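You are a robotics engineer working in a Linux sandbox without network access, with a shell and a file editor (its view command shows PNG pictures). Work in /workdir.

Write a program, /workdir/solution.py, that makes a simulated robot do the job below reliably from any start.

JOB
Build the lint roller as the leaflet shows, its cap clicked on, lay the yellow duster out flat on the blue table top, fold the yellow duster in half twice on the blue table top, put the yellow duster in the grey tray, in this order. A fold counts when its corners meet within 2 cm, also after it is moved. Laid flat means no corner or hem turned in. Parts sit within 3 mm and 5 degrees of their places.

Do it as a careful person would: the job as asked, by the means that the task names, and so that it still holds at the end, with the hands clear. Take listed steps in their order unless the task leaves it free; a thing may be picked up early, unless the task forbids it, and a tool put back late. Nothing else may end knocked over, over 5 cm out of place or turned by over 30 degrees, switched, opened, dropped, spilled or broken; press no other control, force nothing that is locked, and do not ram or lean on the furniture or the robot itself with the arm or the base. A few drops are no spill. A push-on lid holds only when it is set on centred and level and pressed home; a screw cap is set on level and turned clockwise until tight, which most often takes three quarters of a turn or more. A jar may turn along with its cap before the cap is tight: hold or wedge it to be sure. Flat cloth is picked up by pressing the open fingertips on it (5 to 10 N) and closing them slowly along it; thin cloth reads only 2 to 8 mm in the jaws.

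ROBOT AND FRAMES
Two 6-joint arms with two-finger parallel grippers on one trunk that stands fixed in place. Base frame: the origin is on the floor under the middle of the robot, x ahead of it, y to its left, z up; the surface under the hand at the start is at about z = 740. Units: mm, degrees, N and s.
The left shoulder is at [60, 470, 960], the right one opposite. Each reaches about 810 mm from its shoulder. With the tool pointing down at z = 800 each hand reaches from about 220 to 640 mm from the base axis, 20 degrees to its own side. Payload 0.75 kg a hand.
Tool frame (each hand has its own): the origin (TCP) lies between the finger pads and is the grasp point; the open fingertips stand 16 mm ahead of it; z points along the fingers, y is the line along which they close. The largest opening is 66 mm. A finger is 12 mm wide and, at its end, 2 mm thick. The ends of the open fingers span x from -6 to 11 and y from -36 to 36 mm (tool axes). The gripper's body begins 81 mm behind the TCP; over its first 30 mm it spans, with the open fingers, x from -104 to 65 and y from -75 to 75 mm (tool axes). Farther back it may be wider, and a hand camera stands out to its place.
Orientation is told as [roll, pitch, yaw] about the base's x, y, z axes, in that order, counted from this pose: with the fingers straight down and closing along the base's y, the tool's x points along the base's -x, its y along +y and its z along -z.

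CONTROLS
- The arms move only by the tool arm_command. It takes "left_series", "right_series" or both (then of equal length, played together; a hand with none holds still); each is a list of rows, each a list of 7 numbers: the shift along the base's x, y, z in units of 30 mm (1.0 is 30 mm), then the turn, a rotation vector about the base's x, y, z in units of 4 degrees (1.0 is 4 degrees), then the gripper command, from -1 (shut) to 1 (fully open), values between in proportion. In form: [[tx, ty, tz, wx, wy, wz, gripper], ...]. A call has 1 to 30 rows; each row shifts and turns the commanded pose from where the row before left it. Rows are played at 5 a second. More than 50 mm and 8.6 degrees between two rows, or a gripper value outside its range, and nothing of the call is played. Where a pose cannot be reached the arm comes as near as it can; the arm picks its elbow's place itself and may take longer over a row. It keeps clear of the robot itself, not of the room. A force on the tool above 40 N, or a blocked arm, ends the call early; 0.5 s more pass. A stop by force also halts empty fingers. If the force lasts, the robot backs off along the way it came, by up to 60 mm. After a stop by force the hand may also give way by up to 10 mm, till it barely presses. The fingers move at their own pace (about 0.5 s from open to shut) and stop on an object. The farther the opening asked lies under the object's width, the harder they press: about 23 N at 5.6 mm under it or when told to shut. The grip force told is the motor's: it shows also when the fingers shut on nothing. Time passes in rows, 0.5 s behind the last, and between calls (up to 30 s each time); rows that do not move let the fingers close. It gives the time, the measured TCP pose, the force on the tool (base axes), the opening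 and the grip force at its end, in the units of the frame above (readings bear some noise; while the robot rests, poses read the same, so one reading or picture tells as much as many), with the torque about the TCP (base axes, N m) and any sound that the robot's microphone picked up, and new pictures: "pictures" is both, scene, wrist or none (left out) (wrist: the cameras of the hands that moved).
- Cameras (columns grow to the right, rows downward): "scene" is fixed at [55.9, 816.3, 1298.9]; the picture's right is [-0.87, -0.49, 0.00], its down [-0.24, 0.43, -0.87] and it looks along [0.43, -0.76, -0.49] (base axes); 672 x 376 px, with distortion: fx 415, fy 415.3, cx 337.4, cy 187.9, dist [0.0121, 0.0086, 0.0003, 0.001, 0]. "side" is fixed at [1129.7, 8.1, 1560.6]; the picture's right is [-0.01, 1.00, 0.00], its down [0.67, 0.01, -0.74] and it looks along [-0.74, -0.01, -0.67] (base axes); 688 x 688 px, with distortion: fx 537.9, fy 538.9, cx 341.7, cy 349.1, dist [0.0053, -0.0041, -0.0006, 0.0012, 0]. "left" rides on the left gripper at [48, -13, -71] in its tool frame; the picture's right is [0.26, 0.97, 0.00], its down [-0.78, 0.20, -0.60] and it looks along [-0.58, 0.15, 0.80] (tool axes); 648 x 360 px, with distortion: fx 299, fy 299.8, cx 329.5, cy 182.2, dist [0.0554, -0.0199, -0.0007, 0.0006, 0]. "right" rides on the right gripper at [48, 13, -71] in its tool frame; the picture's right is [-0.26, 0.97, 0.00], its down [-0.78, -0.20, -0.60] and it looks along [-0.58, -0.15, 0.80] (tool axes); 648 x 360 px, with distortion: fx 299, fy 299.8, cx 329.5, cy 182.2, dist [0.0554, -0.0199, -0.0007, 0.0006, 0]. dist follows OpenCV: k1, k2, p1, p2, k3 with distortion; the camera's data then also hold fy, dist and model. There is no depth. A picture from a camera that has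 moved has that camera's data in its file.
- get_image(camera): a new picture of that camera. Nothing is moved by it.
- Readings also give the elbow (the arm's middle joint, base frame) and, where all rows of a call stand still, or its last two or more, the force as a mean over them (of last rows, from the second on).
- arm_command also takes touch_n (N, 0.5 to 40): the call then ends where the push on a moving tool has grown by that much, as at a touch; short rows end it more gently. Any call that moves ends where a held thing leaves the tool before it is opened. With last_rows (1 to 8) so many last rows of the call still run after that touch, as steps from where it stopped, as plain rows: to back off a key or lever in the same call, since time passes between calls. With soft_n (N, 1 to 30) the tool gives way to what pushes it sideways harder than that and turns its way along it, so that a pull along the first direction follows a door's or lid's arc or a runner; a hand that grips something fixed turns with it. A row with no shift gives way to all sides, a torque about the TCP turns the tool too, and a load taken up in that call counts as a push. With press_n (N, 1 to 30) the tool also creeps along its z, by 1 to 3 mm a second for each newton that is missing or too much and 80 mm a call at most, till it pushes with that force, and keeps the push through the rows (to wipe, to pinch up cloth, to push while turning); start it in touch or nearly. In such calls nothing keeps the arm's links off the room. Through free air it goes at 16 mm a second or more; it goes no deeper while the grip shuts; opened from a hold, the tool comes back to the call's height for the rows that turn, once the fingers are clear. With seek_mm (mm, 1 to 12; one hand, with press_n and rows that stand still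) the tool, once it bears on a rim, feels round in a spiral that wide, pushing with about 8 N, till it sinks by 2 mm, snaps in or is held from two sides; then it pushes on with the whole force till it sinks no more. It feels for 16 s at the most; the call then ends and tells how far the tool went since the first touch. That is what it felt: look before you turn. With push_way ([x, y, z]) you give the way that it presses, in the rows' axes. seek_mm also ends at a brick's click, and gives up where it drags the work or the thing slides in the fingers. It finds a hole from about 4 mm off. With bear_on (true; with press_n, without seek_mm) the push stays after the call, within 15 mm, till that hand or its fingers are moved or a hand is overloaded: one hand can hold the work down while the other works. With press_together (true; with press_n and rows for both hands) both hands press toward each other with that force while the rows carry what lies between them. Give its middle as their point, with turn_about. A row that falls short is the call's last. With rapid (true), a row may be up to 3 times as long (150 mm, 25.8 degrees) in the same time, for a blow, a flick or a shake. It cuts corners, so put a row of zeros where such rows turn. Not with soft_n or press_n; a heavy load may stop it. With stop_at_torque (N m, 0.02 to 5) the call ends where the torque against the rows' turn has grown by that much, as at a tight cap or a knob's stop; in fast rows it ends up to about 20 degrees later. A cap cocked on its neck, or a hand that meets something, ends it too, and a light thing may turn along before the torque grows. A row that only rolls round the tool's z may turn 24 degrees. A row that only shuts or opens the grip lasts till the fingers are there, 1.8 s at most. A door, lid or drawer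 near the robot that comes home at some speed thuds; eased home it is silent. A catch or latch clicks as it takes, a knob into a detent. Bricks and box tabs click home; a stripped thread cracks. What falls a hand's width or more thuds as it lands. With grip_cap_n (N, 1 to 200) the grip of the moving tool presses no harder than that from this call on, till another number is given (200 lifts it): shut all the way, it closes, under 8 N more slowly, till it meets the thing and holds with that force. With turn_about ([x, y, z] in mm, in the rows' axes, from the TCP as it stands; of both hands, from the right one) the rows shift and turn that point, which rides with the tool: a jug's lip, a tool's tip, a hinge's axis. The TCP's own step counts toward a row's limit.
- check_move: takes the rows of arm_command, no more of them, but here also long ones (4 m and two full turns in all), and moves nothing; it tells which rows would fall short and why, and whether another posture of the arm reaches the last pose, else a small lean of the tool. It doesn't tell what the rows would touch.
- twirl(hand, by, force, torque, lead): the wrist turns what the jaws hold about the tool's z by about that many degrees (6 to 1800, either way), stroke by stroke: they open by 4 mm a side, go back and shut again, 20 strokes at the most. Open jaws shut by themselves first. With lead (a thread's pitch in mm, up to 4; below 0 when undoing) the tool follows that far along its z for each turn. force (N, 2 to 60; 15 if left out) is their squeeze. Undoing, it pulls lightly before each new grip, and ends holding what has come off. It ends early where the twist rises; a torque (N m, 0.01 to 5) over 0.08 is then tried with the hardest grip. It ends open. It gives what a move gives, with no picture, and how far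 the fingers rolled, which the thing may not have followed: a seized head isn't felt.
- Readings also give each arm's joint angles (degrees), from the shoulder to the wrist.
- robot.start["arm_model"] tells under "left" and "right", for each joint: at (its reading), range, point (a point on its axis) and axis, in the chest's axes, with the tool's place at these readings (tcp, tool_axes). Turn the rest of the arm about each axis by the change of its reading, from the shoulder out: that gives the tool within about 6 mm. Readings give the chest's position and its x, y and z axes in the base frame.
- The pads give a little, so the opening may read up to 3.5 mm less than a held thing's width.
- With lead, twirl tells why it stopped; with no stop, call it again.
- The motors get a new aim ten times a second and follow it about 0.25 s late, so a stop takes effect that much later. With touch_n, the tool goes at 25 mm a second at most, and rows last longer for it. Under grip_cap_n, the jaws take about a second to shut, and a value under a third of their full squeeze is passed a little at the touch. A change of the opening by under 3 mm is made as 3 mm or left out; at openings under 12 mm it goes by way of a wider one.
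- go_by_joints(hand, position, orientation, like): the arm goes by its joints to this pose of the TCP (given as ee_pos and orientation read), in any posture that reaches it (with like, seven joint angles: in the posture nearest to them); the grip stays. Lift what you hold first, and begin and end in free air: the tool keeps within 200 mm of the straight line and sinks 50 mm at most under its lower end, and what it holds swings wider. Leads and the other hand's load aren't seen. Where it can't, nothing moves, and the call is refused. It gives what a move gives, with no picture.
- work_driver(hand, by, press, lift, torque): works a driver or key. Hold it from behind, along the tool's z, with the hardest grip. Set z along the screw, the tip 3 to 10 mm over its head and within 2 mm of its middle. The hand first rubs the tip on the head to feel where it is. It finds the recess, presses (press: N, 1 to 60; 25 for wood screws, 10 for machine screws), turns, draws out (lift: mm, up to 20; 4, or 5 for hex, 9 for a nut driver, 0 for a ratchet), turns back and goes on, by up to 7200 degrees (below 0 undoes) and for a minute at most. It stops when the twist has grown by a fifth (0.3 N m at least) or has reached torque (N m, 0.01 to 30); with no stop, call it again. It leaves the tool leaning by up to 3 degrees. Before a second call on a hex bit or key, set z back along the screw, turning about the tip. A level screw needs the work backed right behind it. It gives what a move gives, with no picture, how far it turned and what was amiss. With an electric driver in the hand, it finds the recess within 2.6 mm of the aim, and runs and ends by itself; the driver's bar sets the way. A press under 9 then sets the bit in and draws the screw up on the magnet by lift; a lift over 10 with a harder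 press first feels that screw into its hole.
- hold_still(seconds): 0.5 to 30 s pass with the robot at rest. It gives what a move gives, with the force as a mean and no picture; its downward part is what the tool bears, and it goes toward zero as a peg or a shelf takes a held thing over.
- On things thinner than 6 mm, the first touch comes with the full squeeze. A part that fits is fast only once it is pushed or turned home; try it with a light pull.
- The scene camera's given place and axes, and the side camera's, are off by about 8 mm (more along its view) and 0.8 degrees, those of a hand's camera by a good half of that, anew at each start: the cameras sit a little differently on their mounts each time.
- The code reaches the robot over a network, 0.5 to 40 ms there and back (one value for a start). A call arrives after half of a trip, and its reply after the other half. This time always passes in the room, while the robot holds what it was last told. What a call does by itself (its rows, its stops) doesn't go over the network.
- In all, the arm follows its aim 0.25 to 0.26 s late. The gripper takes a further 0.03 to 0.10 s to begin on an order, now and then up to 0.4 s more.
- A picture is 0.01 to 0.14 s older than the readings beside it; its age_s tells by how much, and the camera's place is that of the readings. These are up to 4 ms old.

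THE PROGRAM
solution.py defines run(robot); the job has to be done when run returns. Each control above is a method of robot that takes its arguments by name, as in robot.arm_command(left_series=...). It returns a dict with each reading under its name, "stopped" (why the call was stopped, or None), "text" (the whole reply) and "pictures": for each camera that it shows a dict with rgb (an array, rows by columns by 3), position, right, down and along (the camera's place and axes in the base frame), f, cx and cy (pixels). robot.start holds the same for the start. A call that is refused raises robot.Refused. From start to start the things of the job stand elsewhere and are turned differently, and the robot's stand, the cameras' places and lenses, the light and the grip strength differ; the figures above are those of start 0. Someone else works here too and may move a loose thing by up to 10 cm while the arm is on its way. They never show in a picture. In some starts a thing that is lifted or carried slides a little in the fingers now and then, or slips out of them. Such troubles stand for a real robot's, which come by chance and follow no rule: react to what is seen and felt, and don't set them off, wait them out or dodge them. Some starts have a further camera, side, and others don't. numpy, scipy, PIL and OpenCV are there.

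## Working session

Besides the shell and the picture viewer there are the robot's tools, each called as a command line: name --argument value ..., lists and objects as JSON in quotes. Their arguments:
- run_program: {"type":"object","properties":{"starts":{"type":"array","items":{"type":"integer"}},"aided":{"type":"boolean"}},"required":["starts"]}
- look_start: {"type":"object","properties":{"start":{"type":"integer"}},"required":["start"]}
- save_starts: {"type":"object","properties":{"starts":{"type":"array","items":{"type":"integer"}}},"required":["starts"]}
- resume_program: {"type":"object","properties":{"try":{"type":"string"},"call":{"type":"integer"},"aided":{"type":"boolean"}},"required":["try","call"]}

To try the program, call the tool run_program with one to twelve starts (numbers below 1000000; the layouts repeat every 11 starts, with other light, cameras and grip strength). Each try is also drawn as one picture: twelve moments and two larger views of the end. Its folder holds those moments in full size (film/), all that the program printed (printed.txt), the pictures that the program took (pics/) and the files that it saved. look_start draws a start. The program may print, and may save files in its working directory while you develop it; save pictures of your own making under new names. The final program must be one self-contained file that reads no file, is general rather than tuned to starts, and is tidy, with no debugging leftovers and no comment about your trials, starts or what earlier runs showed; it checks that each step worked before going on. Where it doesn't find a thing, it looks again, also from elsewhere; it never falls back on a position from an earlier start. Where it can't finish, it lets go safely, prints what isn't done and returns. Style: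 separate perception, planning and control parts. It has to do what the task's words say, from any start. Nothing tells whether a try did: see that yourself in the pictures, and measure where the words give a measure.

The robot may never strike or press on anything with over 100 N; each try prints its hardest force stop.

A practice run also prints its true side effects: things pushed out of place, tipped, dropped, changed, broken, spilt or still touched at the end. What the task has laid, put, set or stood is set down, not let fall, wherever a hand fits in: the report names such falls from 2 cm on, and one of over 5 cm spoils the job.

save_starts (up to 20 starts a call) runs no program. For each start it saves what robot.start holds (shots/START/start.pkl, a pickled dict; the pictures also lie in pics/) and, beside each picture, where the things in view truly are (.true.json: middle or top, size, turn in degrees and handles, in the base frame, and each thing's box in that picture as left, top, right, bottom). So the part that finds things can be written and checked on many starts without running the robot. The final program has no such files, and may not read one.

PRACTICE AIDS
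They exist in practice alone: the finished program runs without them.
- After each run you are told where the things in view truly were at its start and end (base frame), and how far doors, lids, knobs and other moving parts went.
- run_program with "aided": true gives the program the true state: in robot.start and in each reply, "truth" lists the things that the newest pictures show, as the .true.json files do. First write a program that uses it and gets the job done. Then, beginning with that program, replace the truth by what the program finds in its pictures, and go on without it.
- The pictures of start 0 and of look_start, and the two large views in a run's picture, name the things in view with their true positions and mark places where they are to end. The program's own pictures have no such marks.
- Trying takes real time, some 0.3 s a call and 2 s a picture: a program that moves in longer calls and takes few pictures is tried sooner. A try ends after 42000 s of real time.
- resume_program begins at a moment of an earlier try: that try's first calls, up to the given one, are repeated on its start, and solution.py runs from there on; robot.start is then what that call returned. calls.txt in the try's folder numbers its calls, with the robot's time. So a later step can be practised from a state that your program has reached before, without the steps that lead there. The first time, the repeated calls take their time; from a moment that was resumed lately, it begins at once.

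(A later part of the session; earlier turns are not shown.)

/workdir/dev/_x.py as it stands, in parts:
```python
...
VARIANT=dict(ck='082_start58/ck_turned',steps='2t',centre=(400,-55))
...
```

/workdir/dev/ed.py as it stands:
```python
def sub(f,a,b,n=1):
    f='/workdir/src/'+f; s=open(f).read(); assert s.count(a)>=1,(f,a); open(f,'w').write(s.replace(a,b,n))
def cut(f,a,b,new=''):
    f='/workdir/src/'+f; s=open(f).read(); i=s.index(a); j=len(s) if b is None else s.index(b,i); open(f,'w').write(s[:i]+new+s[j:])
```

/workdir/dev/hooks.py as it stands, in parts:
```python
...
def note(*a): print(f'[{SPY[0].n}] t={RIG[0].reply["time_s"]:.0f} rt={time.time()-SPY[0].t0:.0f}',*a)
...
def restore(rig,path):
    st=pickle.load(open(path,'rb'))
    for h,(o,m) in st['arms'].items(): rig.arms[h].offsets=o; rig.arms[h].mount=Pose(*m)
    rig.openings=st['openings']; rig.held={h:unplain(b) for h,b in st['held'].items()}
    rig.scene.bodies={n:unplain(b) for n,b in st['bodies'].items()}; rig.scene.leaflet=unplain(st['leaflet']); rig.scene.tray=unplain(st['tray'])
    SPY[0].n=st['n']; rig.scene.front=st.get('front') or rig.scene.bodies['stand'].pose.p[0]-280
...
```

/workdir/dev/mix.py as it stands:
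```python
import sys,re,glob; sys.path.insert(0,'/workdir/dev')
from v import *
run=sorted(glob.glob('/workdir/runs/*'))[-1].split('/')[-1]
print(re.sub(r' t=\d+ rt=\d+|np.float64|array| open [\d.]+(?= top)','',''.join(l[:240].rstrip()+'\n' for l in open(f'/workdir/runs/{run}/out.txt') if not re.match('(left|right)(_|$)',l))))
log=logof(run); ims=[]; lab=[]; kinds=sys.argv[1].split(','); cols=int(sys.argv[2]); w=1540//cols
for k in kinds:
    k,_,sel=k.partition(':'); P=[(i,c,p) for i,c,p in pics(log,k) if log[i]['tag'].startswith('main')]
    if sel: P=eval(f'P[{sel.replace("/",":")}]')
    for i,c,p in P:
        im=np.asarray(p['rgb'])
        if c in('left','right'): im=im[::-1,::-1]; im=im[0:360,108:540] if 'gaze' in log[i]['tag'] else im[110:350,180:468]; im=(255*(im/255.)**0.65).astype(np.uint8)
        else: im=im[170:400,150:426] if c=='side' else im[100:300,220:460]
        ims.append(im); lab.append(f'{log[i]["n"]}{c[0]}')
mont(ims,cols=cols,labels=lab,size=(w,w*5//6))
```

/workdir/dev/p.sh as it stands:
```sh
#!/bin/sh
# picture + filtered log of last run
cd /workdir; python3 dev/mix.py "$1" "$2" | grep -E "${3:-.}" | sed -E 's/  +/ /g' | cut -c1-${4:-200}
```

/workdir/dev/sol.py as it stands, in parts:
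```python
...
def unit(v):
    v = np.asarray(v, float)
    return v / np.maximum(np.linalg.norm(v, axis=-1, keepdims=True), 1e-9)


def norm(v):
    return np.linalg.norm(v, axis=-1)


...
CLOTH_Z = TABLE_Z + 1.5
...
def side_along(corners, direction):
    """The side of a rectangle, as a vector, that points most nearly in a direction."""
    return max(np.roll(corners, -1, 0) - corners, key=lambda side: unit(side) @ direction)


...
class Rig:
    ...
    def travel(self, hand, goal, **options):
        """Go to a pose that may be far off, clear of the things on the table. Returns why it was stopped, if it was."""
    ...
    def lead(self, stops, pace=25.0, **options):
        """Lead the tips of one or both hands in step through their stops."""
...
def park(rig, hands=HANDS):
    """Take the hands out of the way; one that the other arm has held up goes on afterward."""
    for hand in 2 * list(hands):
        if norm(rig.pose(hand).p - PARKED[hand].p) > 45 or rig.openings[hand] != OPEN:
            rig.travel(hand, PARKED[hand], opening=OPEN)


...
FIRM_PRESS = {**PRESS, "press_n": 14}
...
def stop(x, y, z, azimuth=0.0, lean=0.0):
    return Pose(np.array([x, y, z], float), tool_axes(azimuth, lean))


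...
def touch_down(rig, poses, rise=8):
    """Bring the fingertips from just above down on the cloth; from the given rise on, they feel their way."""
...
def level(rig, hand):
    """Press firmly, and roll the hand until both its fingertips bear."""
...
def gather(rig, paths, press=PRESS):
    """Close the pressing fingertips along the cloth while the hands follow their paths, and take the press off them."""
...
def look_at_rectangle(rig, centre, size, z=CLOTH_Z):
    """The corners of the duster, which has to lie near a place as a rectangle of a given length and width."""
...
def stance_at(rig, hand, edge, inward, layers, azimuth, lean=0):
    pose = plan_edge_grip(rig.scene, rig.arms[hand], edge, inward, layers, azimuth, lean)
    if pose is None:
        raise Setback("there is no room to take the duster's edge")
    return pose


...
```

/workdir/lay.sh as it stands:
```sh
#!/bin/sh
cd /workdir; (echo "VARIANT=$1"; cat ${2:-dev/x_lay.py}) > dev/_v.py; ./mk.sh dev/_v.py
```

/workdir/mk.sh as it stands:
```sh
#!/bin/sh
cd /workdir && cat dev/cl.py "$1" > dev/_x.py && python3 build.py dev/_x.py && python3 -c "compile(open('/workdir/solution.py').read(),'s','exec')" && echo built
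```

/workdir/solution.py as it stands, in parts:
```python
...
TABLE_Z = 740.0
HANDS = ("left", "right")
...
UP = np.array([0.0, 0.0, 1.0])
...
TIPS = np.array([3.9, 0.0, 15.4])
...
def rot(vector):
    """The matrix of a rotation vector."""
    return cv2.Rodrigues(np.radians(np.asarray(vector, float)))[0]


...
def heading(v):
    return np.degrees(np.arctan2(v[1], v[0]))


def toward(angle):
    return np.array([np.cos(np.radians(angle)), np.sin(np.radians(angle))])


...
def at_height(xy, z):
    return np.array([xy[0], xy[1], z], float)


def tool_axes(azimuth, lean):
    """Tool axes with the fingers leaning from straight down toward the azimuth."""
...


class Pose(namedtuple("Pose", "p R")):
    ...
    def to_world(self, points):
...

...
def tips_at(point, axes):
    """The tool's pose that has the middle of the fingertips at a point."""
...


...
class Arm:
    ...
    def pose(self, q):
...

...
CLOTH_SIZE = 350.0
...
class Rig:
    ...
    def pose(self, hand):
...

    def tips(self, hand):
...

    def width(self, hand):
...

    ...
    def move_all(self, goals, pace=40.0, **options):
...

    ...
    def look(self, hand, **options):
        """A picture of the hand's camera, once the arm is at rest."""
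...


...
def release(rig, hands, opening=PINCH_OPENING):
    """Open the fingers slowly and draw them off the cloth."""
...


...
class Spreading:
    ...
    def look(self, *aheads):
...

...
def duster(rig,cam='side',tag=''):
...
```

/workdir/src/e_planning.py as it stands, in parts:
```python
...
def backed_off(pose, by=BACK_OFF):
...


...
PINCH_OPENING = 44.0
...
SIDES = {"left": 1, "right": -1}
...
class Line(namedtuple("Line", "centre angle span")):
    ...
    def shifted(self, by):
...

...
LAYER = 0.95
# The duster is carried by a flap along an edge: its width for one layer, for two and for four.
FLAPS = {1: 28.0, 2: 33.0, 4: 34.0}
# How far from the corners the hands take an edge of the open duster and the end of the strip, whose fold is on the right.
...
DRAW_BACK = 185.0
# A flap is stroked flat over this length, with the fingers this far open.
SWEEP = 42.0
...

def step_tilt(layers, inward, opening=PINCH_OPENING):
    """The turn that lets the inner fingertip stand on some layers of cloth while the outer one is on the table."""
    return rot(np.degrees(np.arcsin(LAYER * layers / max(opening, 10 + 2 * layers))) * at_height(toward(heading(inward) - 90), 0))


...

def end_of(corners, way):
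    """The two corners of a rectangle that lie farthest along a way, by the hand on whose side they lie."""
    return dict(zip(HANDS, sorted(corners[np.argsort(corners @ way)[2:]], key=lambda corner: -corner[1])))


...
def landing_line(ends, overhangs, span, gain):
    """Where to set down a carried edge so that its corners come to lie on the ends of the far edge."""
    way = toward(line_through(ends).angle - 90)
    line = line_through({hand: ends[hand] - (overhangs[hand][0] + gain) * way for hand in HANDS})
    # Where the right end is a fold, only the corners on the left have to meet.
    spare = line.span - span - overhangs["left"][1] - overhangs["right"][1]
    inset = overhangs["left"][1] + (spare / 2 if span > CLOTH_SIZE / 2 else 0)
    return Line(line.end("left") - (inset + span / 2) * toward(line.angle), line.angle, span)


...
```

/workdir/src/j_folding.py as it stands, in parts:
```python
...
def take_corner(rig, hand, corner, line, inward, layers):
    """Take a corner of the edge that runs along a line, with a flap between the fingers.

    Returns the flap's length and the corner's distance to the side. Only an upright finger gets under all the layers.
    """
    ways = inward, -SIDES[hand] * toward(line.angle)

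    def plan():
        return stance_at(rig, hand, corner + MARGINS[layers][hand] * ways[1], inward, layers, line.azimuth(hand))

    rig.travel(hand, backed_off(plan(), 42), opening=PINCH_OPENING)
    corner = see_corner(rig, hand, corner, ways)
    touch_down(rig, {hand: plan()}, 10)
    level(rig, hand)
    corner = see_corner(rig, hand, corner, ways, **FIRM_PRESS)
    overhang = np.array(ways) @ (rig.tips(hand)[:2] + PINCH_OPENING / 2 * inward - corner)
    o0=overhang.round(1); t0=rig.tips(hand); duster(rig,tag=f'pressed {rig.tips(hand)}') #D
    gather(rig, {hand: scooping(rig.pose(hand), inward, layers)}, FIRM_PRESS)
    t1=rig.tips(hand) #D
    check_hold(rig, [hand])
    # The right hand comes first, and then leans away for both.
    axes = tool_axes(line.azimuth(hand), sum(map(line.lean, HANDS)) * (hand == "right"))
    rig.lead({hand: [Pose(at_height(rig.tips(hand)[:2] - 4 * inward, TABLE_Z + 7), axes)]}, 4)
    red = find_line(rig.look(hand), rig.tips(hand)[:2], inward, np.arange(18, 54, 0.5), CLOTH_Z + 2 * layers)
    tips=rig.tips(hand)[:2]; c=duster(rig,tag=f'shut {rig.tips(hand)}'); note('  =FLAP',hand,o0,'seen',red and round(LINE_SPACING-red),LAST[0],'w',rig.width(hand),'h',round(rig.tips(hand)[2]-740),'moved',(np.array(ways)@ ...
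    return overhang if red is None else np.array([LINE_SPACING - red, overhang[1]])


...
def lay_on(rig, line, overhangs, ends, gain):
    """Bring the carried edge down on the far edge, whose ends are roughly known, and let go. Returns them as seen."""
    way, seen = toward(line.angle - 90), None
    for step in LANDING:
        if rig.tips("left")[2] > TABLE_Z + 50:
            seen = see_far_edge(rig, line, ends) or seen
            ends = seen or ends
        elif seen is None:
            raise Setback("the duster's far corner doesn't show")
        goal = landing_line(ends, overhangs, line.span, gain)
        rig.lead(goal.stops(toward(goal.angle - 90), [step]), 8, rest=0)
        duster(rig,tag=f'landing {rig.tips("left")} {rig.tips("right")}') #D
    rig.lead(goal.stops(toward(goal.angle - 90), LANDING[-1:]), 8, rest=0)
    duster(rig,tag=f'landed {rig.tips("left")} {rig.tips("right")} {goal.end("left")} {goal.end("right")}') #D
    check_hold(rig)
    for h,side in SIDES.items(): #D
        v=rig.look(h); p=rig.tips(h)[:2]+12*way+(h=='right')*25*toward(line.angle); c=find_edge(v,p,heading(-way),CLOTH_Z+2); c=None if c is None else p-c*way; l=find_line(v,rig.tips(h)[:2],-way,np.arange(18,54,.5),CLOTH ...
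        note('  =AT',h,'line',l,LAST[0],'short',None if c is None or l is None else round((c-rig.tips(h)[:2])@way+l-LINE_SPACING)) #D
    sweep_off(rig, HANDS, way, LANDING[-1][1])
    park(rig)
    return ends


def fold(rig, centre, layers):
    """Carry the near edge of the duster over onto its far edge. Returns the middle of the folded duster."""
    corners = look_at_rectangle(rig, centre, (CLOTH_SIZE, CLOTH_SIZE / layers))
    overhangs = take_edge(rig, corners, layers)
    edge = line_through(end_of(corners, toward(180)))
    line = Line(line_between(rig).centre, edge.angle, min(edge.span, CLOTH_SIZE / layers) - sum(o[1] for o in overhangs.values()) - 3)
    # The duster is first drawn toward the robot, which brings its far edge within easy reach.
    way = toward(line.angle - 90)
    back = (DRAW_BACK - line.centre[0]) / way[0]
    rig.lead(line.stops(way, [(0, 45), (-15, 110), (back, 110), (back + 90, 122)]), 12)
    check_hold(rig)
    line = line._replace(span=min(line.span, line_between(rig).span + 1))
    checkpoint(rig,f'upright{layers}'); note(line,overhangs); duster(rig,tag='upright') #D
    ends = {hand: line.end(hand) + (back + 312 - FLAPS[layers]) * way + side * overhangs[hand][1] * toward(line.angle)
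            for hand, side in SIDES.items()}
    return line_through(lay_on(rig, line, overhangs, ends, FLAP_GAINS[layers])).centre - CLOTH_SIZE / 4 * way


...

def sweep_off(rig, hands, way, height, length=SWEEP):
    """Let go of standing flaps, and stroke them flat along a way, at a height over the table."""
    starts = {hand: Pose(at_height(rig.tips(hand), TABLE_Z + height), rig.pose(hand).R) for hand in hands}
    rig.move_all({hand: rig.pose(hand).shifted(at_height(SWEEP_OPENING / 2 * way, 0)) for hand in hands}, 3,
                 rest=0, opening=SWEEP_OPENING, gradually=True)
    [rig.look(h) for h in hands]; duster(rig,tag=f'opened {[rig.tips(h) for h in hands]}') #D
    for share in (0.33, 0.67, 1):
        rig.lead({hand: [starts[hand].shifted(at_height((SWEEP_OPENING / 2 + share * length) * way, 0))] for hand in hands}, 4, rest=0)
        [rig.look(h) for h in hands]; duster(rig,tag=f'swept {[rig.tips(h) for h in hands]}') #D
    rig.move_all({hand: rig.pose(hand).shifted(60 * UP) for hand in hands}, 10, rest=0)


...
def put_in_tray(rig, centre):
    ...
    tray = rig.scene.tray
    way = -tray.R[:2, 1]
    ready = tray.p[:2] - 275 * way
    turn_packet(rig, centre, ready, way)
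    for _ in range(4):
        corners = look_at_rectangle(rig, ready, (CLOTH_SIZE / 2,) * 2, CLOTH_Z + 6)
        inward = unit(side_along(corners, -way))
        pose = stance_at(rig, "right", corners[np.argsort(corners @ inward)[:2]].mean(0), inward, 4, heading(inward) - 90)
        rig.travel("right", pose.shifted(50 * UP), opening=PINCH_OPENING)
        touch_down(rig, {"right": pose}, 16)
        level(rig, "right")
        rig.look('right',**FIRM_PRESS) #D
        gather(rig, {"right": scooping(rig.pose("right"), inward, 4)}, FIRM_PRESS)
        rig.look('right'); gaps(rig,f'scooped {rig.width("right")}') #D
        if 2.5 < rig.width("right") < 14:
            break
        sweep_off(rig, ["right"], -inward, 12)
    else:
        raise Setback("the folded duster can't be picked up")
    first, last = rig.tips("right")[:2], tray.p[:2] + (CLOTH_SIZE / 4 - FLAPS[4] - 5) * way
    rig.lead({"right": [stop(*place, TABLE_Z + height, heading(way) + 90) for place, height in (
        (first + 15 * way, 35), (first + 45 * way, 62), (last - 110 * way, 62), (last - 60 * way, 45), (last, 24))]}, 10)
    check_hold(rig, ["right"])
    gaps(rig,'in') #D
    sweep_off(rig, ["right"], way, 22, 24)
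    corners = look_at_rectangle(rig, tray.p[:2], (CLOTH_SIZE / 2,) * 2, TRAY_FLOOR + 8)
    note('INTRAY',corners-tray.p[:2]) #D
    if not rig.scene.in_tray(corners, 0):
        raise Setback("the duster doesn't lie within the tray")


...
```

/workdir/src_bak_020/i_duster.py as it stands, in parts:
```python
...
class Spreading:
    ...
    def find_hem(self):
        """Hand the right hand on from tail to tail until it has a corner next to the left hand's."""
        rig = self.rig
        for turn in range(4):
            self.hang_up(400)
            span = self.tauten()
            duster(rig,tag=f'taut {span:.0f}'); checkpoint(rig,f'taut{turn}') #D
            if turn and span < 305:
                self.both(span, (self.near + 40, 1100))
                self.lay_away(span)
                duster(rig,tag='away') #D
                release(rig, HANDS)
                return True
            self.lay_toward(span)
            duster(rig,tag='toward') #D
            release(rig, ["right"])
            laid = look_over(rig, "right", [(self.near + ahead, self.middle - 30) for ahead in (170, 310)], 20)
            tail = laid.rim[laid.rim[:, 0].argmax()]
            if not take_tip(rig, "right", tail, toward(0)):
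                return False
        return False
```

View /workdir/view/m.png

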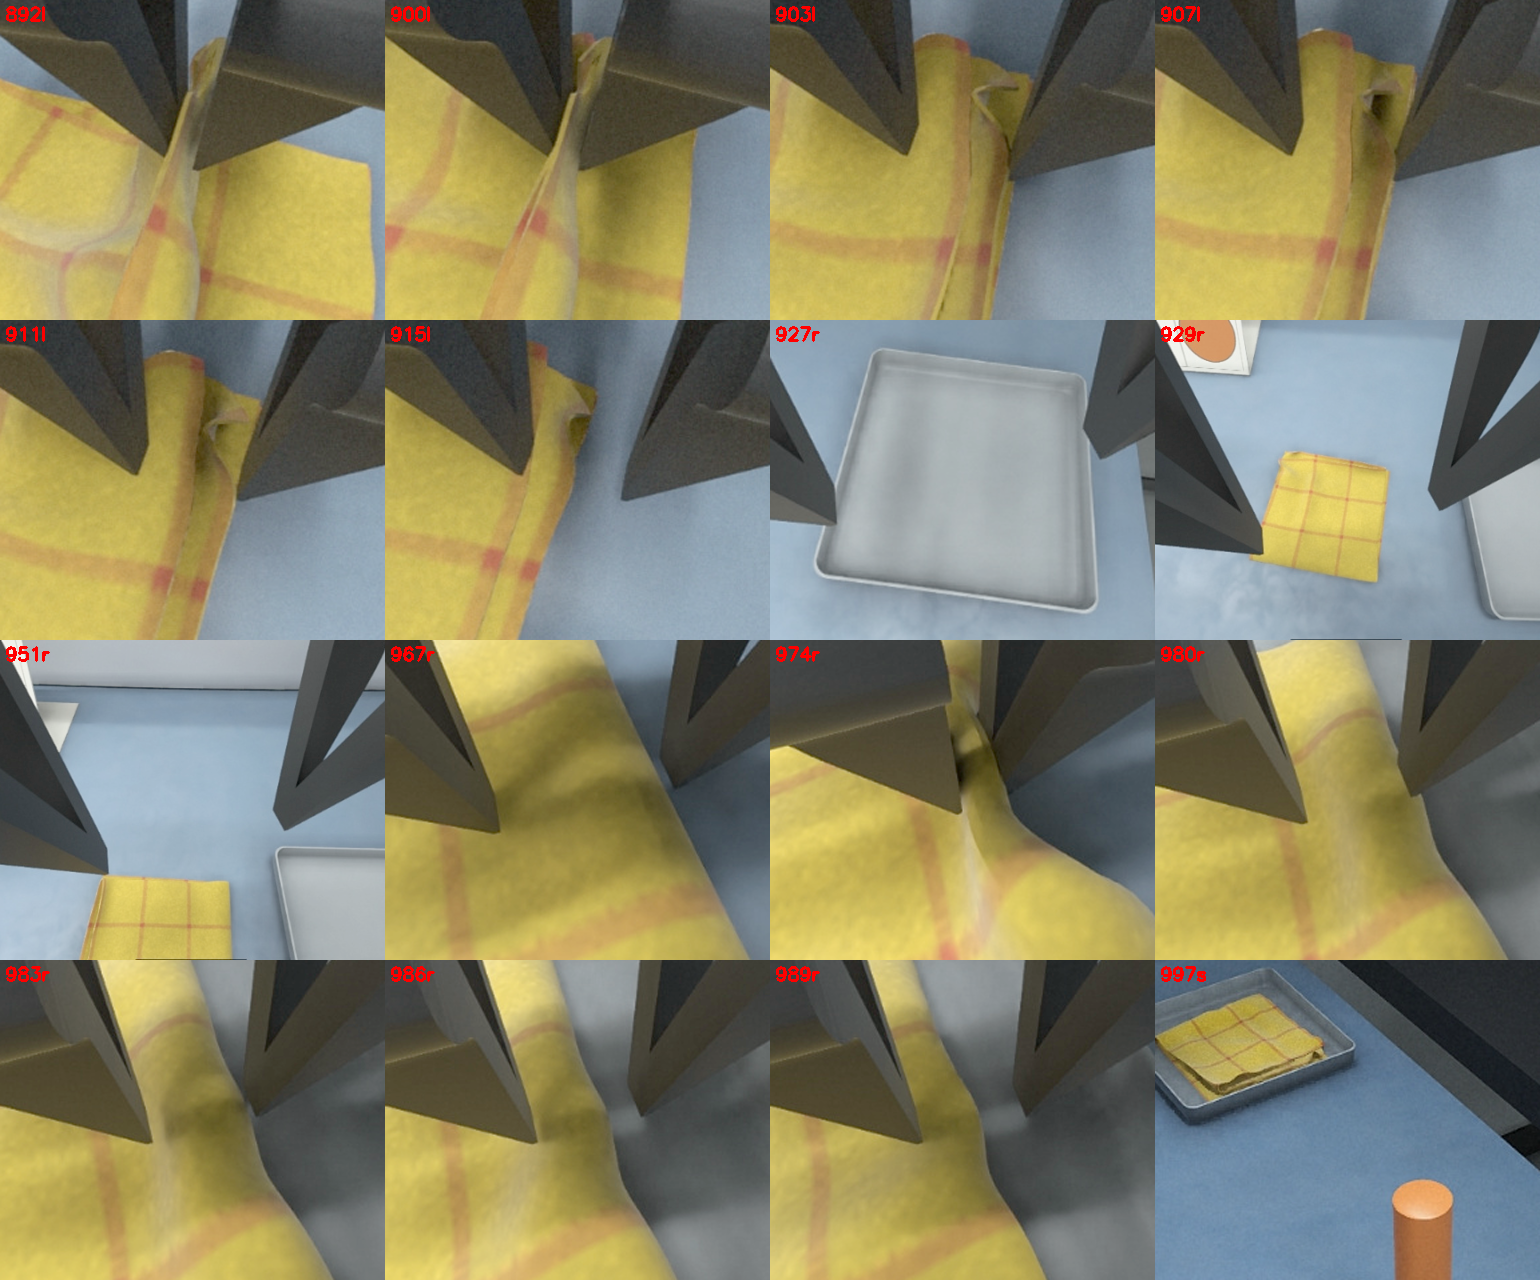

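```bash
cd /workdir; python3 - <<'E'
import sys; sys.path.insert(0,'dev')
from ed import *
sub('e_planning.py','''    inset = overhangs["left"][1] + (spare / 2 if span > CLOTH_SIZE / 2 else 0)
''','''    inset = overhangs["left"][1] + (spare / 2 + STAGGER if span > CLOTH_SIZE / 2 else 0)
''')
sub('e_planning.py','''# A flap is stroked flat''','''# The outer layer falls behind in the second fold, so the first leaves it this much ahead at the end that is carried.
STAGGER = 7.0
# A flap is stroked flat''')
sub('e_planning.py','2: 33.0, 4: 34.0','2: 35.0, 4: 34.0')
sub('j_folding.py','''    sweep_off(rig, ["right"], way, 22, 24)
''','''    release(rig, ["right"])
''')
sub('j_folding.py','''(last - 60 * way, 45), (last, 24))]''','''(last - 60 * way, 45), (last, 20))]''')
sub('j_folding.py','''(CLOTH_SIZE / 4 - FLAPS[4] - 5) * way''','''(CLOTH_SIZE / 4 - FLAPS[4] + 10) * way''')
sub('j_folding.py','def sweep_off(rig, hands, way, height, length=SWEEP):','def sweep_off(rig, hands, way, height):')
sub('j_folding.py','share * length) * way','share * SWEEP) * way')
sub('j_folding.py','''        sweep_off(rig, ["right"], -inward, 12)
''','''        release(rig, ["right"])
''')
sub('j_folding.py','''        [rig.look(h) for h in hands]; duster(rig,tag=f'swept {[rig.tips(h) for h in hands]}') #D
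''','')
sub('j_folding.py','''    rig.move_all({hand: rig.pose(hand).shifted(60 * UP) for hand in hands}, 10, rest=0)
''','''    [rig.look(h) for h in hands]; duster(rig,tag=f'swept {[rig.tips(h) for h in hands]}') #D
    rig.move_all({hand: rig.pose(hand).shifted(60 * UP) for hand in hands}, 10, rest=0)
''')
sub('j_folding.py','''        duster(rig,tag=f'landing {rig.tips("left")} {rig.tips("right")}') #D
''','')
cut('j_folding.py','    for h,side in SIDES.items(): #D','    sweep_off(rig, HANDS','')
E
./lay.sh "dict(steps='1u2t')" dev/x_n1.py; python3 -m pyflakes solution.py 2>/dev/null | head
```

```text
built
```

resume_program --try "036_start58" --call 703 --aided true

```text
start 58: the program ran to its end; ended at 1471 s after 277 calls; force stops 0; side effects: none; picture: runs/100_start58/film.png
truly, at the start (base frame, mm): roller drum middle [322.0, 168.0, 784.0], turned -48.0 degrees; bearing ring middle [306.0, 338.0, 746.0], turned -147.0 degrees; fresh lint roll middle [402.0, 222.0, 790.0], turned 15.0 degrees; roller cover middle [610.0, 371.0, 802.0], turned -35.0 degrees; roller end cap middle [212.0, 192.0, 749.0], turned 137.0 degrees; yellow duster middle [517.0, -117.0, 762.0], its own corners [[605.0, -31.0, 768.0], [506.0, -91.0, 741.0], [398.0, -151.0, 741.0], [585.0, -128.0, 768.0]], 20% lying open; blue table top top [560.0, -45.0, 740.0], turned -90.0 degrees; tray top [390.0, -390.0, 744.0], turned -90.0 degrees; lint roller handle middle [490.0, 225.0, 849.0], turned -90.0 degrees
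truly, at the end (base frame, mm): roller cover middle [488.0, 224.0, 903.0], turned 15.0 degrees; yellow duster middle [375.0, -384.0, 749.0], its own corners [[283.0, -327.0, 749.0], [292.0, -295.0, 745.0], [293.0, -293.0, 747.0], [290.0, -296.0, 746.0]], 26% lying open; blue table top top [560.0, -45.0, 740.0], turned -90.0 degrees; tray top [390.0, -390.0, 744.0], turned -90.0 degrees; grey tray middle [390.0, -390.0, 755.0], turned -90.0 degrees; lint roller handle middle [489.0, 225.0, 849.0], turned -90.0 degrees
```

```bash
cd /workdir; dev/p.sh left:-7/,right:-8/-7,right:-3/-2,side:-1/ 5 '=|level|land|swept|opened|GAPS|upright|shut|pressed' 215 | grep -v "corner " | tail -62
```

```text
[711] GAPS [349. 352. 353. 356. 496. 501.]
[731] level right 2.6:-30 1.7:12
[733] pressed [ 287.7 -207.6 740.7] [[590, 129, 742], [579, -222, 743], [283, -226, 741], [289, 132, 741]] top 764.0
[742] shut [ 303. -207.3 748.9] [[591, 129, 742], [581, -222, 743], [307, -224, 751], [270, 119, 741]] top 763.0
[742] =FLAP right [31.9 19.9] seen 33 0.148 w 2.6 h 9 moved [19. 0.] rel [[4.0, -17.0, 2.0]]
[751] level left 2.2:-60 1.4:43 1.7:-13
[753] pressed [277.4 100.7 741.5] [[591, 129, 742], [581, -222, 743], [308, -223, 751], [272, 116, 743]] top 763.0
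[762] shut [290.4 98.8 751.2] [[600, 127, 743], [581, -222, 743], [308, -223, 751], [292, 106, 750]] top 762.0
[762] =FLAP left [28.4 13. ] seen 31 0.044 w 2.0 h 11 moved [17. -0.] rel [[1.0, -7.0, -1.0]]
[763] checkpoint upright1
[763] Line(centre=([297.7, -54. ]), angle=np.float32(88.64313), span=(314.14914570811203)) {'left': ([30.8, 13. ]), 'right': ([32.8, 19.9])}
[764] upright [[482, 114, 744], [467, -232, 743], [274, -227, 863], [283, 109, 860]] top 875.0
[779] landed [450.1 92.5 750.9] [ 427.5 -221. 750.3] [449.2 92.1] [ 427.3 -221.3] [[472, 120, 746], [468, -232, 743], [430, -236, 752], [452, 100, 750]] top 764.0
[783] opened [([462.4, 92. , 749.9]), ([ 440.3, -221.3, 750.4])] [[479, 116, 744], [468, -232, 743], [433, -240, 749], [453, 97, 758]] top 769.0
[789] swept [([505. , 88.8, 750.4]), ([ 483.6, -221.8, 750.4])] [[484, 114, 744], [467, -234, 743], [459, -241, 753], [480, 101, 755]] top 756.0
[793] =FOLD1 [[484, 114, 744], [467, -234, 743], [459, -241, 753], [480, 101, 755]] top 756.0
[793] GAPS [ 11. 14. 335. 343. 348. 356.] rel [[12, 179, -5], [-6, -169, -6], [-14, -176, 4], [8, 166, 6]]
[800] GAPS [ 11. 14. 335. 343. 348. 356.]
[820] =TURNED [[237, 49, 744], [586, 42, 743], [592, 36, 751], [250, 44, 755]] top 755.0
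[820] GAPS [ 8. 14. 336. 342. 349. 355.] rel [[-179, 6, -4], [170, -1, -5], [176, -7, 3], [-166, 1, 7]]
[827] GAPS [ 8. 14. 336. 342. 349. 355.]
[852] level right 3.0:-62 2.3:-19 1.6:30 2.1:-11
[854] pressed [ 293.2 -100.4 741.3] [[292, 51, 744], [637, 42, 743], [644, 35, 752], [304, 46, 755]] top 755.0
[863] shut [ 304.9 -101.5 746.7] [[284, 41, 744], [636, 41, 743], [642, 34, 752], [298, 36, 757]] top 767.0
[863] =FLAP right [35.7 29.4] seen 24 0.122 w 10.6 h 7 moved [20. 1.] rel []
[871] level left -3.1:57 -2.5:13
[873] pressed [292.7 9.6 742.2] [[285, 39, 744], [636, 41, 743], [642, 34, 752], [300, 34, 758]] top 768.0
[882] shut [311.7 5. 745.8] [[322, 36, 758], [630, 45, 743], [636, 38, 752], [316, 18, 766]] top 768.0
[882] =FLAP left [32.2 30.1] seen 26 0.079 w 3.0 h 6 moved [22. 5.] rel [[10.0, -32.0, 12.0], [4.0, -13.0, 20.0]]
[883] checkpoint upright2
[883] Line(centre=([308.6, -48.6]), angle=np.float32(86.029526), span=(109.33799723263269)) {'left': ([26.3, 30.1]), 'right': ([23.8, 29.4])}
[884] upright [[285, 46, 869], [475, 50, 743], [481, 44, 752], [285, 26, 879]] top 882.0
[899] landed [447.8 14.9 746.1] [443.3 -98. 745.9] [449.1 13.3] [445.4 -95.9] [[457, 50, 755], [477, 50, 741], [483, 46, 746], [452, 32, 764]] top 764.0
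[903] opened [([461. , 12.8, 749.4]), ([458.2, -97.1, 752.2])] [[464, 54, 746], [477, 50, 742], [482, 47, 745], [479, 39, 745]] top 763.0
[909] swept [([500.4, 14.1, 746.2]), ([ 499.6, -102.4, 751.2])] [[465, 56, 747], [477, 52, 742], [483, 48, 743], [482, 50, 743]] top 758.0
[913] =FOLD2 [[465, 56, 747], [477, 52, 742], [484, 48, 743], [480, 51, 742]] top 758.0
[913] GAPS [ 3. 5. 8. 13. 16. 21.] rel [[-12, 4, 4], [0, 0, -2], [8, -4, 0], [4, -1, -2]]
[924] GAPS [ 3. 5. 8. 13. 16. 21.]
[939] GAPS [ 4. 4. 7. 14. 18. 21.] rel [[-5, -12, 4], [1, 1, -2], [4, 7, 0], [1, 5, -1]]
[944] GAPS [ 4. 4. 7. 14. 18. 21.]
[960] level right 6.0:-64 4.8:-32 4.3:-20 3.5:26 4.0:-41 3.9:-28 3.5:26 4.1:-48
[969] GAPS [ 3. 4. 7. 22. 25. 29.] rel [[-7, -17, 2], [1, 3, -2], [5, 9, 0], [2, 6, 0]]
[972] GAPS [ 1. 2. 4. 33. 34. 36.] rel [[-6, -25, 2], [2, 8, -2], [3, 10, 0], [1, 7, -1]]
[979] GAPS [ 2. 2. 4. 32. 33. 35.]
[980] =TRAY [[283, -327, 749], [292, -295, 745], [293, -293, 747], [290, -296, 746]] top 771.0
[980] GAPS [ 2. 2. 4. 32. 33. 35.] rel [[-6, -24, 2], [2, 8, -2], [4, 10, 0], [0, 7, -1]]
```

View /workdir/view/m.png

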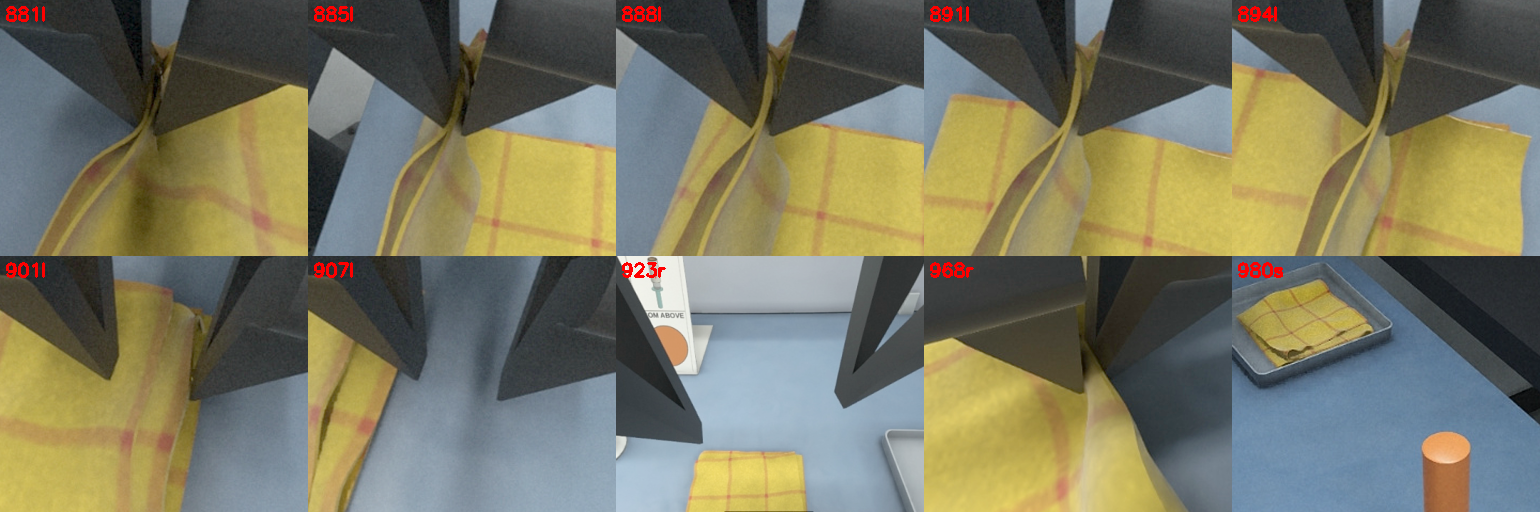

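```bash
cd /workdir; grep -E "scooped|gathered|checkpoint fold2|\[91[23]\]" runs/100_start58/out.txt | cut -c1-150; python3 - <<'E'
import sys; sys.path.insert(0,'dev')
from ed import *
sub('e_planning.py','''FLAPS = {1: 28.0, 2: 35.0, 4: 34.0}
''','''FLAPS = {1: 28.0, 2: 35.0, 4: 49.0}
EDGE_OPENINGS = {1: 44.0, 2: 48.0, 4: 62.0}
''')
cut('e_planning.py','def step_tilt','def end_of','''def step_tilt(layers, inward, opening):
    """The turn that lets the inner fingertip stand on some layers of cloth while the outer one is on the table."""
    return rot(np.degrees(np.arcsin(LAYER * layers / max(opening, 10 + 2 * layers))) * at_height(toward(heading(inward) - 90), 0))


def edge_stance(edge, inward, layers, azimuth, lean):
    """The tool's pose with one fingertip a flap's width within an edge of the duster and the other on the table outside."""
    return tips_at(at_height(edge + (FLAPS[layers] - EDGE_OPENINGS[layers] / 2) * inward, TABLE_Z),
                   step_tilt(layers / 2, inward, EDGE_OPENINGS[layers]) @ tool_axes(azimuth, lean))


def scooping(start, inward, layers):
    """The poses on which the outer fingertip slides along the table, as the fingers shut evenly, up to the inner one."""
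    first = EDGE_OPENINGS[layers]
    axes = step_tilt(layers, inward, first).T @ start.R
    return [tips_at(start.to_world(TIPS) + at_height((first - opening) * 0.58 * inward, 0), step_tilt(layers, inward, opening) @ axes)
            for opening in np.linspace(first, 0, int(first / 2.3))[1:]]


''')
sub('j_folding.py','''backed_off(plan(), 42), opening=PINCH_OPENING)''','''backed_off(plan(), 42), opening=EDGE_OPENINGS[layers])''')
sub('j_folding.py','''rig.tips(hand)[:2] + PINCH_OPENING / 2 * inward - corner)''','''rig.tips(hand)[:2] + EDGE_OPENINGS[layers] / 2 * inward - corner)''')
sub('j_folding.py','''pose.shifted(50 * UP), opening=PINCH_OPENING)''','''pose.shifted(50 * UP), opening=EDGE_OPENINGS[4])''')
sub('j_folding.py','''(CLOTH_SIZE / 4 - FLAPS[4] + 10) * way''','''(CLOTH_SIZE / 4 - FLAPS[4] + 12) * way''')
sub('j_folding.py','if 2.5 < rig.width("right") < 14:','if 3.2 < rig.width("right") < 20:')
E
grep -n "^9[0-9][0-9] .*get_image" runs/100_start58/calls.txt | head -5; ./lay.sh "dict(steps='t',ck='100_start58/ck_fold2',centre=(390,-40))" dev/x_n1.py; python3 -m pyflakes solution.py 2>/dev/null | head; grep get_image runs/100_start58/calls.txt | tail -16
```

```text
[735] t=1124 rt=75   gathered [3.3] [array([ 304.5, -210.2,  741.3])]
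[755] t=1150 rt=139   gathered [2.0] [array([295.1,  99.7, 741.9])]
[856] t=1310 rt=468   gathered [10.6] [array([ 311.2, -102.1,  741.7])]
[875] t=1335 rt=564   gathered [3.3] [array([311.9,   5.4, 742.8])]
[912] t=1383 rt=747 checkpoint fold2
[912] t=1383 rt=747 [389.  -36.3]
[913] t=1383 rt=747 =FOLD2 [[465, 56, 747], [477, 52, 742], [484, 48, 743], [480, 51, 742]] open 0.27 top 758.0 
[913] t=1383 rt=747 GAPS [ 3.  5.  8. 13. 16. 21.] rel [[-12, 4, 4], [0, 0, -2], [8, -4, 0], [4, -1, -2]]
[963] t=1450 rt=893   gathered [3.0] [array([ 383.9, -168.3,  742.5])]
[969] t=1453 rt=911 scooped 2.6 [[302, -31, 746], [310, -11, 742], [314, -5, 743], [311, -8, 743]] open 0.24 top 787.0 
903:903 1364.8 s get_image
909:909 1370.6 s get_image
913:913 1382.9 s get_image
924:924 1398.8 s get_image
939:939 1417.3 s get_image
built
854 1304.7 s get_image
863 1315.1 s get_image
873 1329.6 s get_image
882 1339.7 s get_image
884 1345.8 s get_image
899 1361.7 s get_image
903 1364.8 s get_image
909 1370.6 s get_image
913 1382.9 s get_image
924 1398.8 s get_image
939 1417.3 s get_image
944 1423.2 s get_image
969 1453.4 s get_image
972 1461.3 s get_image
979 1470.7 s get_image
980 1470.7 s get_image
```

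```bash
cd /workdir; python3 - <<'E'
import sys; sys.path.insert(0,'dev')
from ed import *
sub('e_planning.py','(spare / 2 + STAGGER if','(spare + STAGGER if')
sub('e_planning.py','STAGGER = 7.0','STAGGER = 6.0')
sub('j_folding.py','for o in overhangs.values()) - 3)','for o in overhangs.values()) - 4)')
E
./lay.sh "dict(steps='1u2t')" dev/x_n1.py; cat dev/o.sh; cat dev/x_all.py
```

```text
built
#!/bin/sh
# last N runs, lines matching pattern
for r in $(ls -d /workdir/runs/* | tail -${1:-1}); do echo "== $(basename $r) $(grep -h '^VARIANT=' $r/solution.py)"; grep -E "${2:-.}" $r/out.txt | grep -vE '^(left|right)' | sed -E 's/ t=[0-9]+ rt=[0-9]+//; s/np.float64//g; s/array//g; s/^\[[0-9]+\] //' | cut -c1-${3:-200}; done
def main(rig,spy):
    try:
        for done in do_job(rig): note('DONE',done)
    except Failure: traceback.print_exc(limit=-2,file=sys.stdout)
    clear_hands(rig)
```

resume_program --try "036_start58" --call 703 --aided true

```text
start 58: the program ran to its end; ended at 1471 s after 277 calls; force stops 0; side effects: none; picture: runs/101_start58/film.png
truly, at the start (base frame, mm): roller drum middle [322.0, 168.0, 784.0], turned -48.0 degrees; bearing ring middle [306.0, 338.0, 746.0], turned -147.0 degrees; fresh lint roll middle [402.0, 222.0, 790.0], turned 15.0 degrees; roller cover middle [610.0, 371.0, 802.0], turned -35.0 degrees; roller end cap middle [212.0, 192.0, 749.0], turned 137.0 degrees; yellow duster middle [517.0, -117.0, 762.0], its own corners [[605.0, -31.0, 768.0], [506.0, -91.0, 741.0], [398.0, -151.0, 741.0], [585.0, -128.0, 768.0]], 20% lying open; blue table top top [560.0, -45.0, 740.0], turned -90.0 degrees; tray top [390.0, -390.0, 744.0], turned -90.0 degrees; lint roller handle middle [490.0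, 225.0, 849.0], turned -90.0 degrees
truly, at the end (base frame, mm): roller cover middle [488.0, 224.0, 903.0], turned 15.0 degrees; yellow duster middle [382.0, -389.0, 750.0], its own corners [[281.0, -327.0, 748.0], [302.0, -313.0, 745.0], [291.0, -318.0, 747.0], [280.0, -317.0, 747.0]], 25% lying open; blue table top top [560.0, -45.0, 740.0], turned -90.0 degrees; tray top [390.0, -390.0, 744.0], turned -90.0 degrees; grey tray middle [390.0, -390.0, 755.0], turned -90.0 degrees; lint roller handle middle [489.0, 225.0, 849.0], turned -90.0 degrees
```

```bash
cd /workdir; dev/p.sh left:2/4,left:-14/-10,left:-2/,right:-4/-2,side:-1/ 4 '=|level|landed|swept|opened|GAPS|upright|scooped|far' 215 | grep -v "corner [lr]" | tail -62
```

```text
[711] GAPS [349. 352. 353. 356. 496. 501.]
[735] level right 1.5:25 2.3:-51 2.0:-23 1.6:34 1.8:-20
[746] =FLAP right [28.9 14.6] seen 31 0.094 w 2.0 h 10 moved [20. 2.] rel [[5.0, -13.0, 9.0]]
[755] level left 1.5:22 2.0:-40 1.6:-2
[766] =FLAP left [25.7 10.5] seen 29 0.033 w 1.7 h 12 moved [18. -2.] rel [[1.0, -5.0, 20.0]]
[767] checkpoint upright1
[767] Line(centre=([298.2, -51.9]), angle=np.float32(88.62799), span=(318.35528773467496)) {'left': ([29.3, 10.5]), 'right': ([30.8, 14.6])}
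[768] upright [[482, 116, 744], [469, -232, 743], [275, -223, 869], [281, 112, 880]] top 880.0
[770] far corner [473. 113.7] [481.9 110.5] [ 473.7 -232.9] None
[773] far corner [481.9 110.5] [481.9 111. ] [ 473.7 -232.4] None
[776] far corner [481.9 111. ] [481.4 111. ] [ 473.2 -232.4] None
[779] far corner [481.4 111. ] [480.9 111. ] [ 472.7 -232.4] None
[783] landed [450.9 95.4 750.3] [ 440.2 -223.3 748.3] [451.1 95.1] [ 442.1 -223.1] [[483, 117, 742], [483, -229, 743], [446, -234, 756], [452, 101, 770]] top 770.0
[787] opened [([465.5, 98.1, 750. ]), ([ 455.8, -225.9, 748.9])] [[479, 120, 742], [487, -228, 743], [469, -229, 779], [470, 107, 752]] top 779.0
[793] swept [([506.6, 92.8, 751.8]), ([ 495.7, -225.3, 750.6])] [[479, 120, 743], [486, -230, 742], [498, -229, 745], [481, 109, 747]] top 768.0
[797] =FOLD1 [[479, 120, 743], [486, -230, 742], [498, -229, 745], [481, 109, 747]] top 768.0
[797] GAPS [ 11. 12. 338. 339. 350. 350.] rel [[-7, 178, -1], [0, -172, -2], [12, -172, 1], [-5, 166, 3]]
[804] GAPS [ 11. 12. 338. 339. 350. 350.]
[824] =TURNED [[248, 51, 744], [591, 14, 742], [591, 27, 746], [258, 52, 747]] top 767.0
[824] GAPS [ 10. 13. 334. 335. 344. 345.] rel [[-174, 15, -1], [169, -22, -3], [169, -9, 1], [-164, 16, 2]]
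[831] GAPS [ 10. 13. 334. 335. 344. 345.]
[857] level right 2.2:-33 1.5:47 1.6:24 2.4:-47 2.1:-5
[868] =FLAP right [38.3 30.8] seen 28 0.085 w 4.3 h 7 moved [18. 2.] rel []
[877] level left -2.1:23 -1.7:-40 -2.1:-10
[888] =FLAP left [30.2 29.4] seen 27 0.137 w 3.0 h 3 moved [21. 1.] rel [[1.0, -19.0, 20.0], [9.0, -27.0, 24.0]]
[889] checkpoint upright2
[889] Line(centre=([313.1, -45.6]), angle=np.float32(81.83371), span=(105.26899528274095)) {'left': ([27.3, 29.4]), 'right': ([27.8, 30.8])}
[890] upright [[287, 35, 875], [481, 28, 742], [480, 40, 747], [295, 43, 878]] top 881.0
[895] far corner [470.8 14.7] [479.9 32.1] [ 456.4 -131.7] None
[898] far corner [479.9 32.1] [482.5 32.2] [ 458.9 -131.6] -15.0
[905] landed [447.3 8.8 747.3] [433.3 -96.7 749.5] [447.6 6.9] [434.2 -97.5] [[450, 31, 764], [481, 29, 742], [479, 39, 750], [459, 39, 766]] top 770.0
[909] opened [([459.3, 5.5, 750. ]), ([448.7, -99.1, 751.8])] [[475, 40, 761], [480, 30, 742], [480, 41, 746], [482, 45, 751]] top 770.0
[915] swept [([502.4, -0.3, 753.2]), ([ 487.6, -103.4, 750.7])] [[502, 37, 747], [500, 23, 741], [501, 34, 741], [505, 40, 742]] top 760.0
[919] =FOLD2 [[501, 38, 748], [500, 24, 741], [501, 34, 743], [505, 41, 744]] top 763.0
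[919] GAPS [ 4. 5. 8. 10. 14. 18.] rel [[-1, 4, 4], [-2, -10, -3], [-1, 0, -1], [3, 7, 0]]
[930] GAPS [ 4. 5. 8. 10. 14. 18.]
[944] GAPS [ 4. 6. 8. 10. 14. 17.] rel [[-4, -2, 4], [10, -1, -3], [0, -1, -1], [-7, 3, 0]]
[949] GAPS [ 4. 6. 8. 10. 14. 17.]
[960] level right 3.0:-59 2.4:55 2.9:-29 2.5:38 2.5:24
[969] scooped 3.6 [[288, -47, 748], [302, -40, 741], [292, -42, 742], [283, -41, 743]] top 783.0
[969] GAPS [ 6. 8. 9. 10. 16. 19.] rel [[-3, -4, 4], [11, 2, -2], [1, 0, -2], [-8, 2, 0]]
[972] GAPS [11. 12. 12. 14. 23. 26.] rel [[-7, -9, 1], [14, 6, -2], [3, 1, 0], [-9, 2, 0]]
[979] GAPS [10. 11. 12. 13. 22. 25.]
[980] =TRAY [[281, -327, 748], [302, -313, 745], [291, -318, 747], [280, -317, 747]] top 781.0
[980] GAPS [10. 11. 12. 13. 22. 25.] rel [[-8, -8, 1], [14, 6, -2], [2, 1, 0], [-8, 2, 0]]
```

View /workdir/view/m.png

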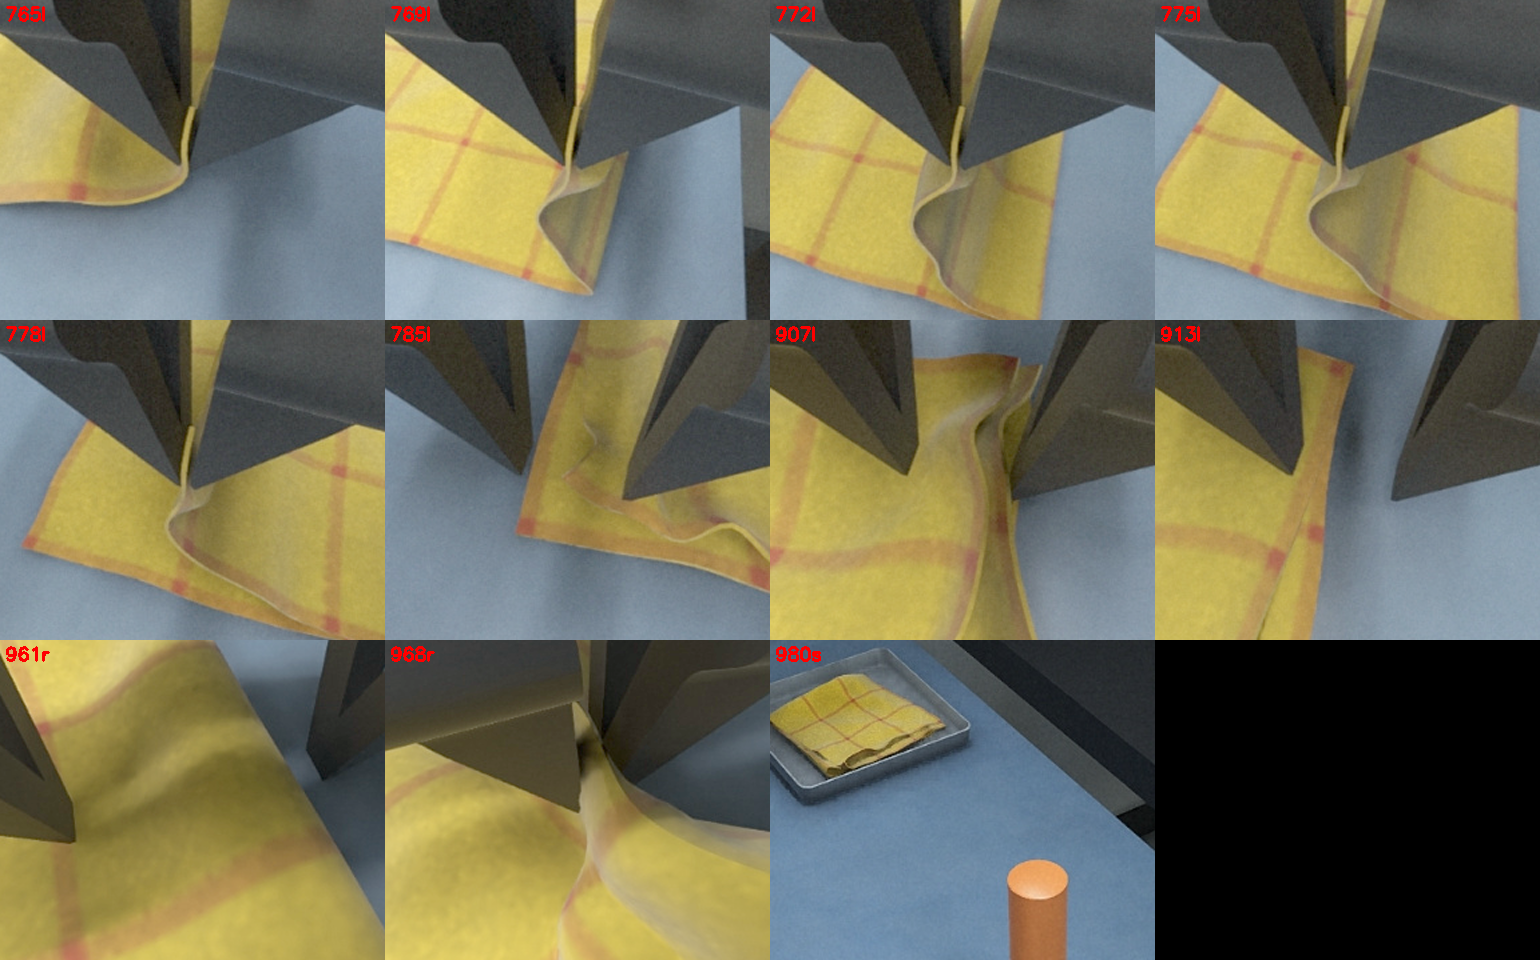

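```bash
cd /workdir; cat > dev/x_t1.py <<'E'
def main(rig,spy):
    V=dict(ck='101_start58/ck_fold2',centre=(380,-125),H=62,flap=49,open=62,path=None,pace=10); V.update(VARIANT); globals().update({k:v for k,v in V.items() if k.isupper()})
    restore(rig,f'/workdir/runs/{V["ck"]}.pkl'); FLAPS[4]=V['flap']; EDGE_OPENINGS[4]=V['open']; H=V['H']
    tray=rig.scene.tray; way=-tray.R[:2,1]
    corners = look_at_rectangle(rig, np.array(V['centre']), (CLOTH_SIZE / 2,) * 2, CLOTH_Z + 6)
    inward = unit(side_along(corners, -way))
    pose = stance_at(rig, "right", corners[np.argsort(corners @ inward)[:2]].mean(0), inward, 4, heading(inward) - 90)
    rig.travel("right", pose.shifted(50 * UP), opening=EDGE_OPENINGS[4])
    touch_down(rig, {"right": pose}, 16); level(rig, "right")
    def g(tag):
        c=duster(rig,tag=tag); note('=REL',tag[:30],(c-c[2])[[0,1,3]].round().astype(int).tolist(),'max',np.max(norm(c[:,None,:2]-c[None,:,:2])).round())
    g('pressed'); gather(rig, {"right": scooping(rig.pose("right"), inward, 4)}, FIRM_PRESS); rig.look('right'); g(f'scooped {rig.width("right")}')
    first, last = rig.tips("right")[:2], tray.p[:2] + (CLOTH_SIZE / 4 - FLAPS[4] + 12) * way
    L=norm(last-first); note('L',L); way=unit(last-first)
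    for s,h in V['path'] or [(15,35),(45,H),(130,H),(-110,H),(-60,(H+20)/2),(-0.1,20)]:
        rig.lead({"right":[stop(*(first+(s%L)*way),TABLE_Z+h,heading(way)+90)]},V['pace'],rest=0); g(f'{s},{h}')
    release(rig,['right']); park(rig,['right']); g('end')
E
./lay.sh "dict(flap=34,open=46,H=110)" dev/x_t1.py
```

```text
built
```

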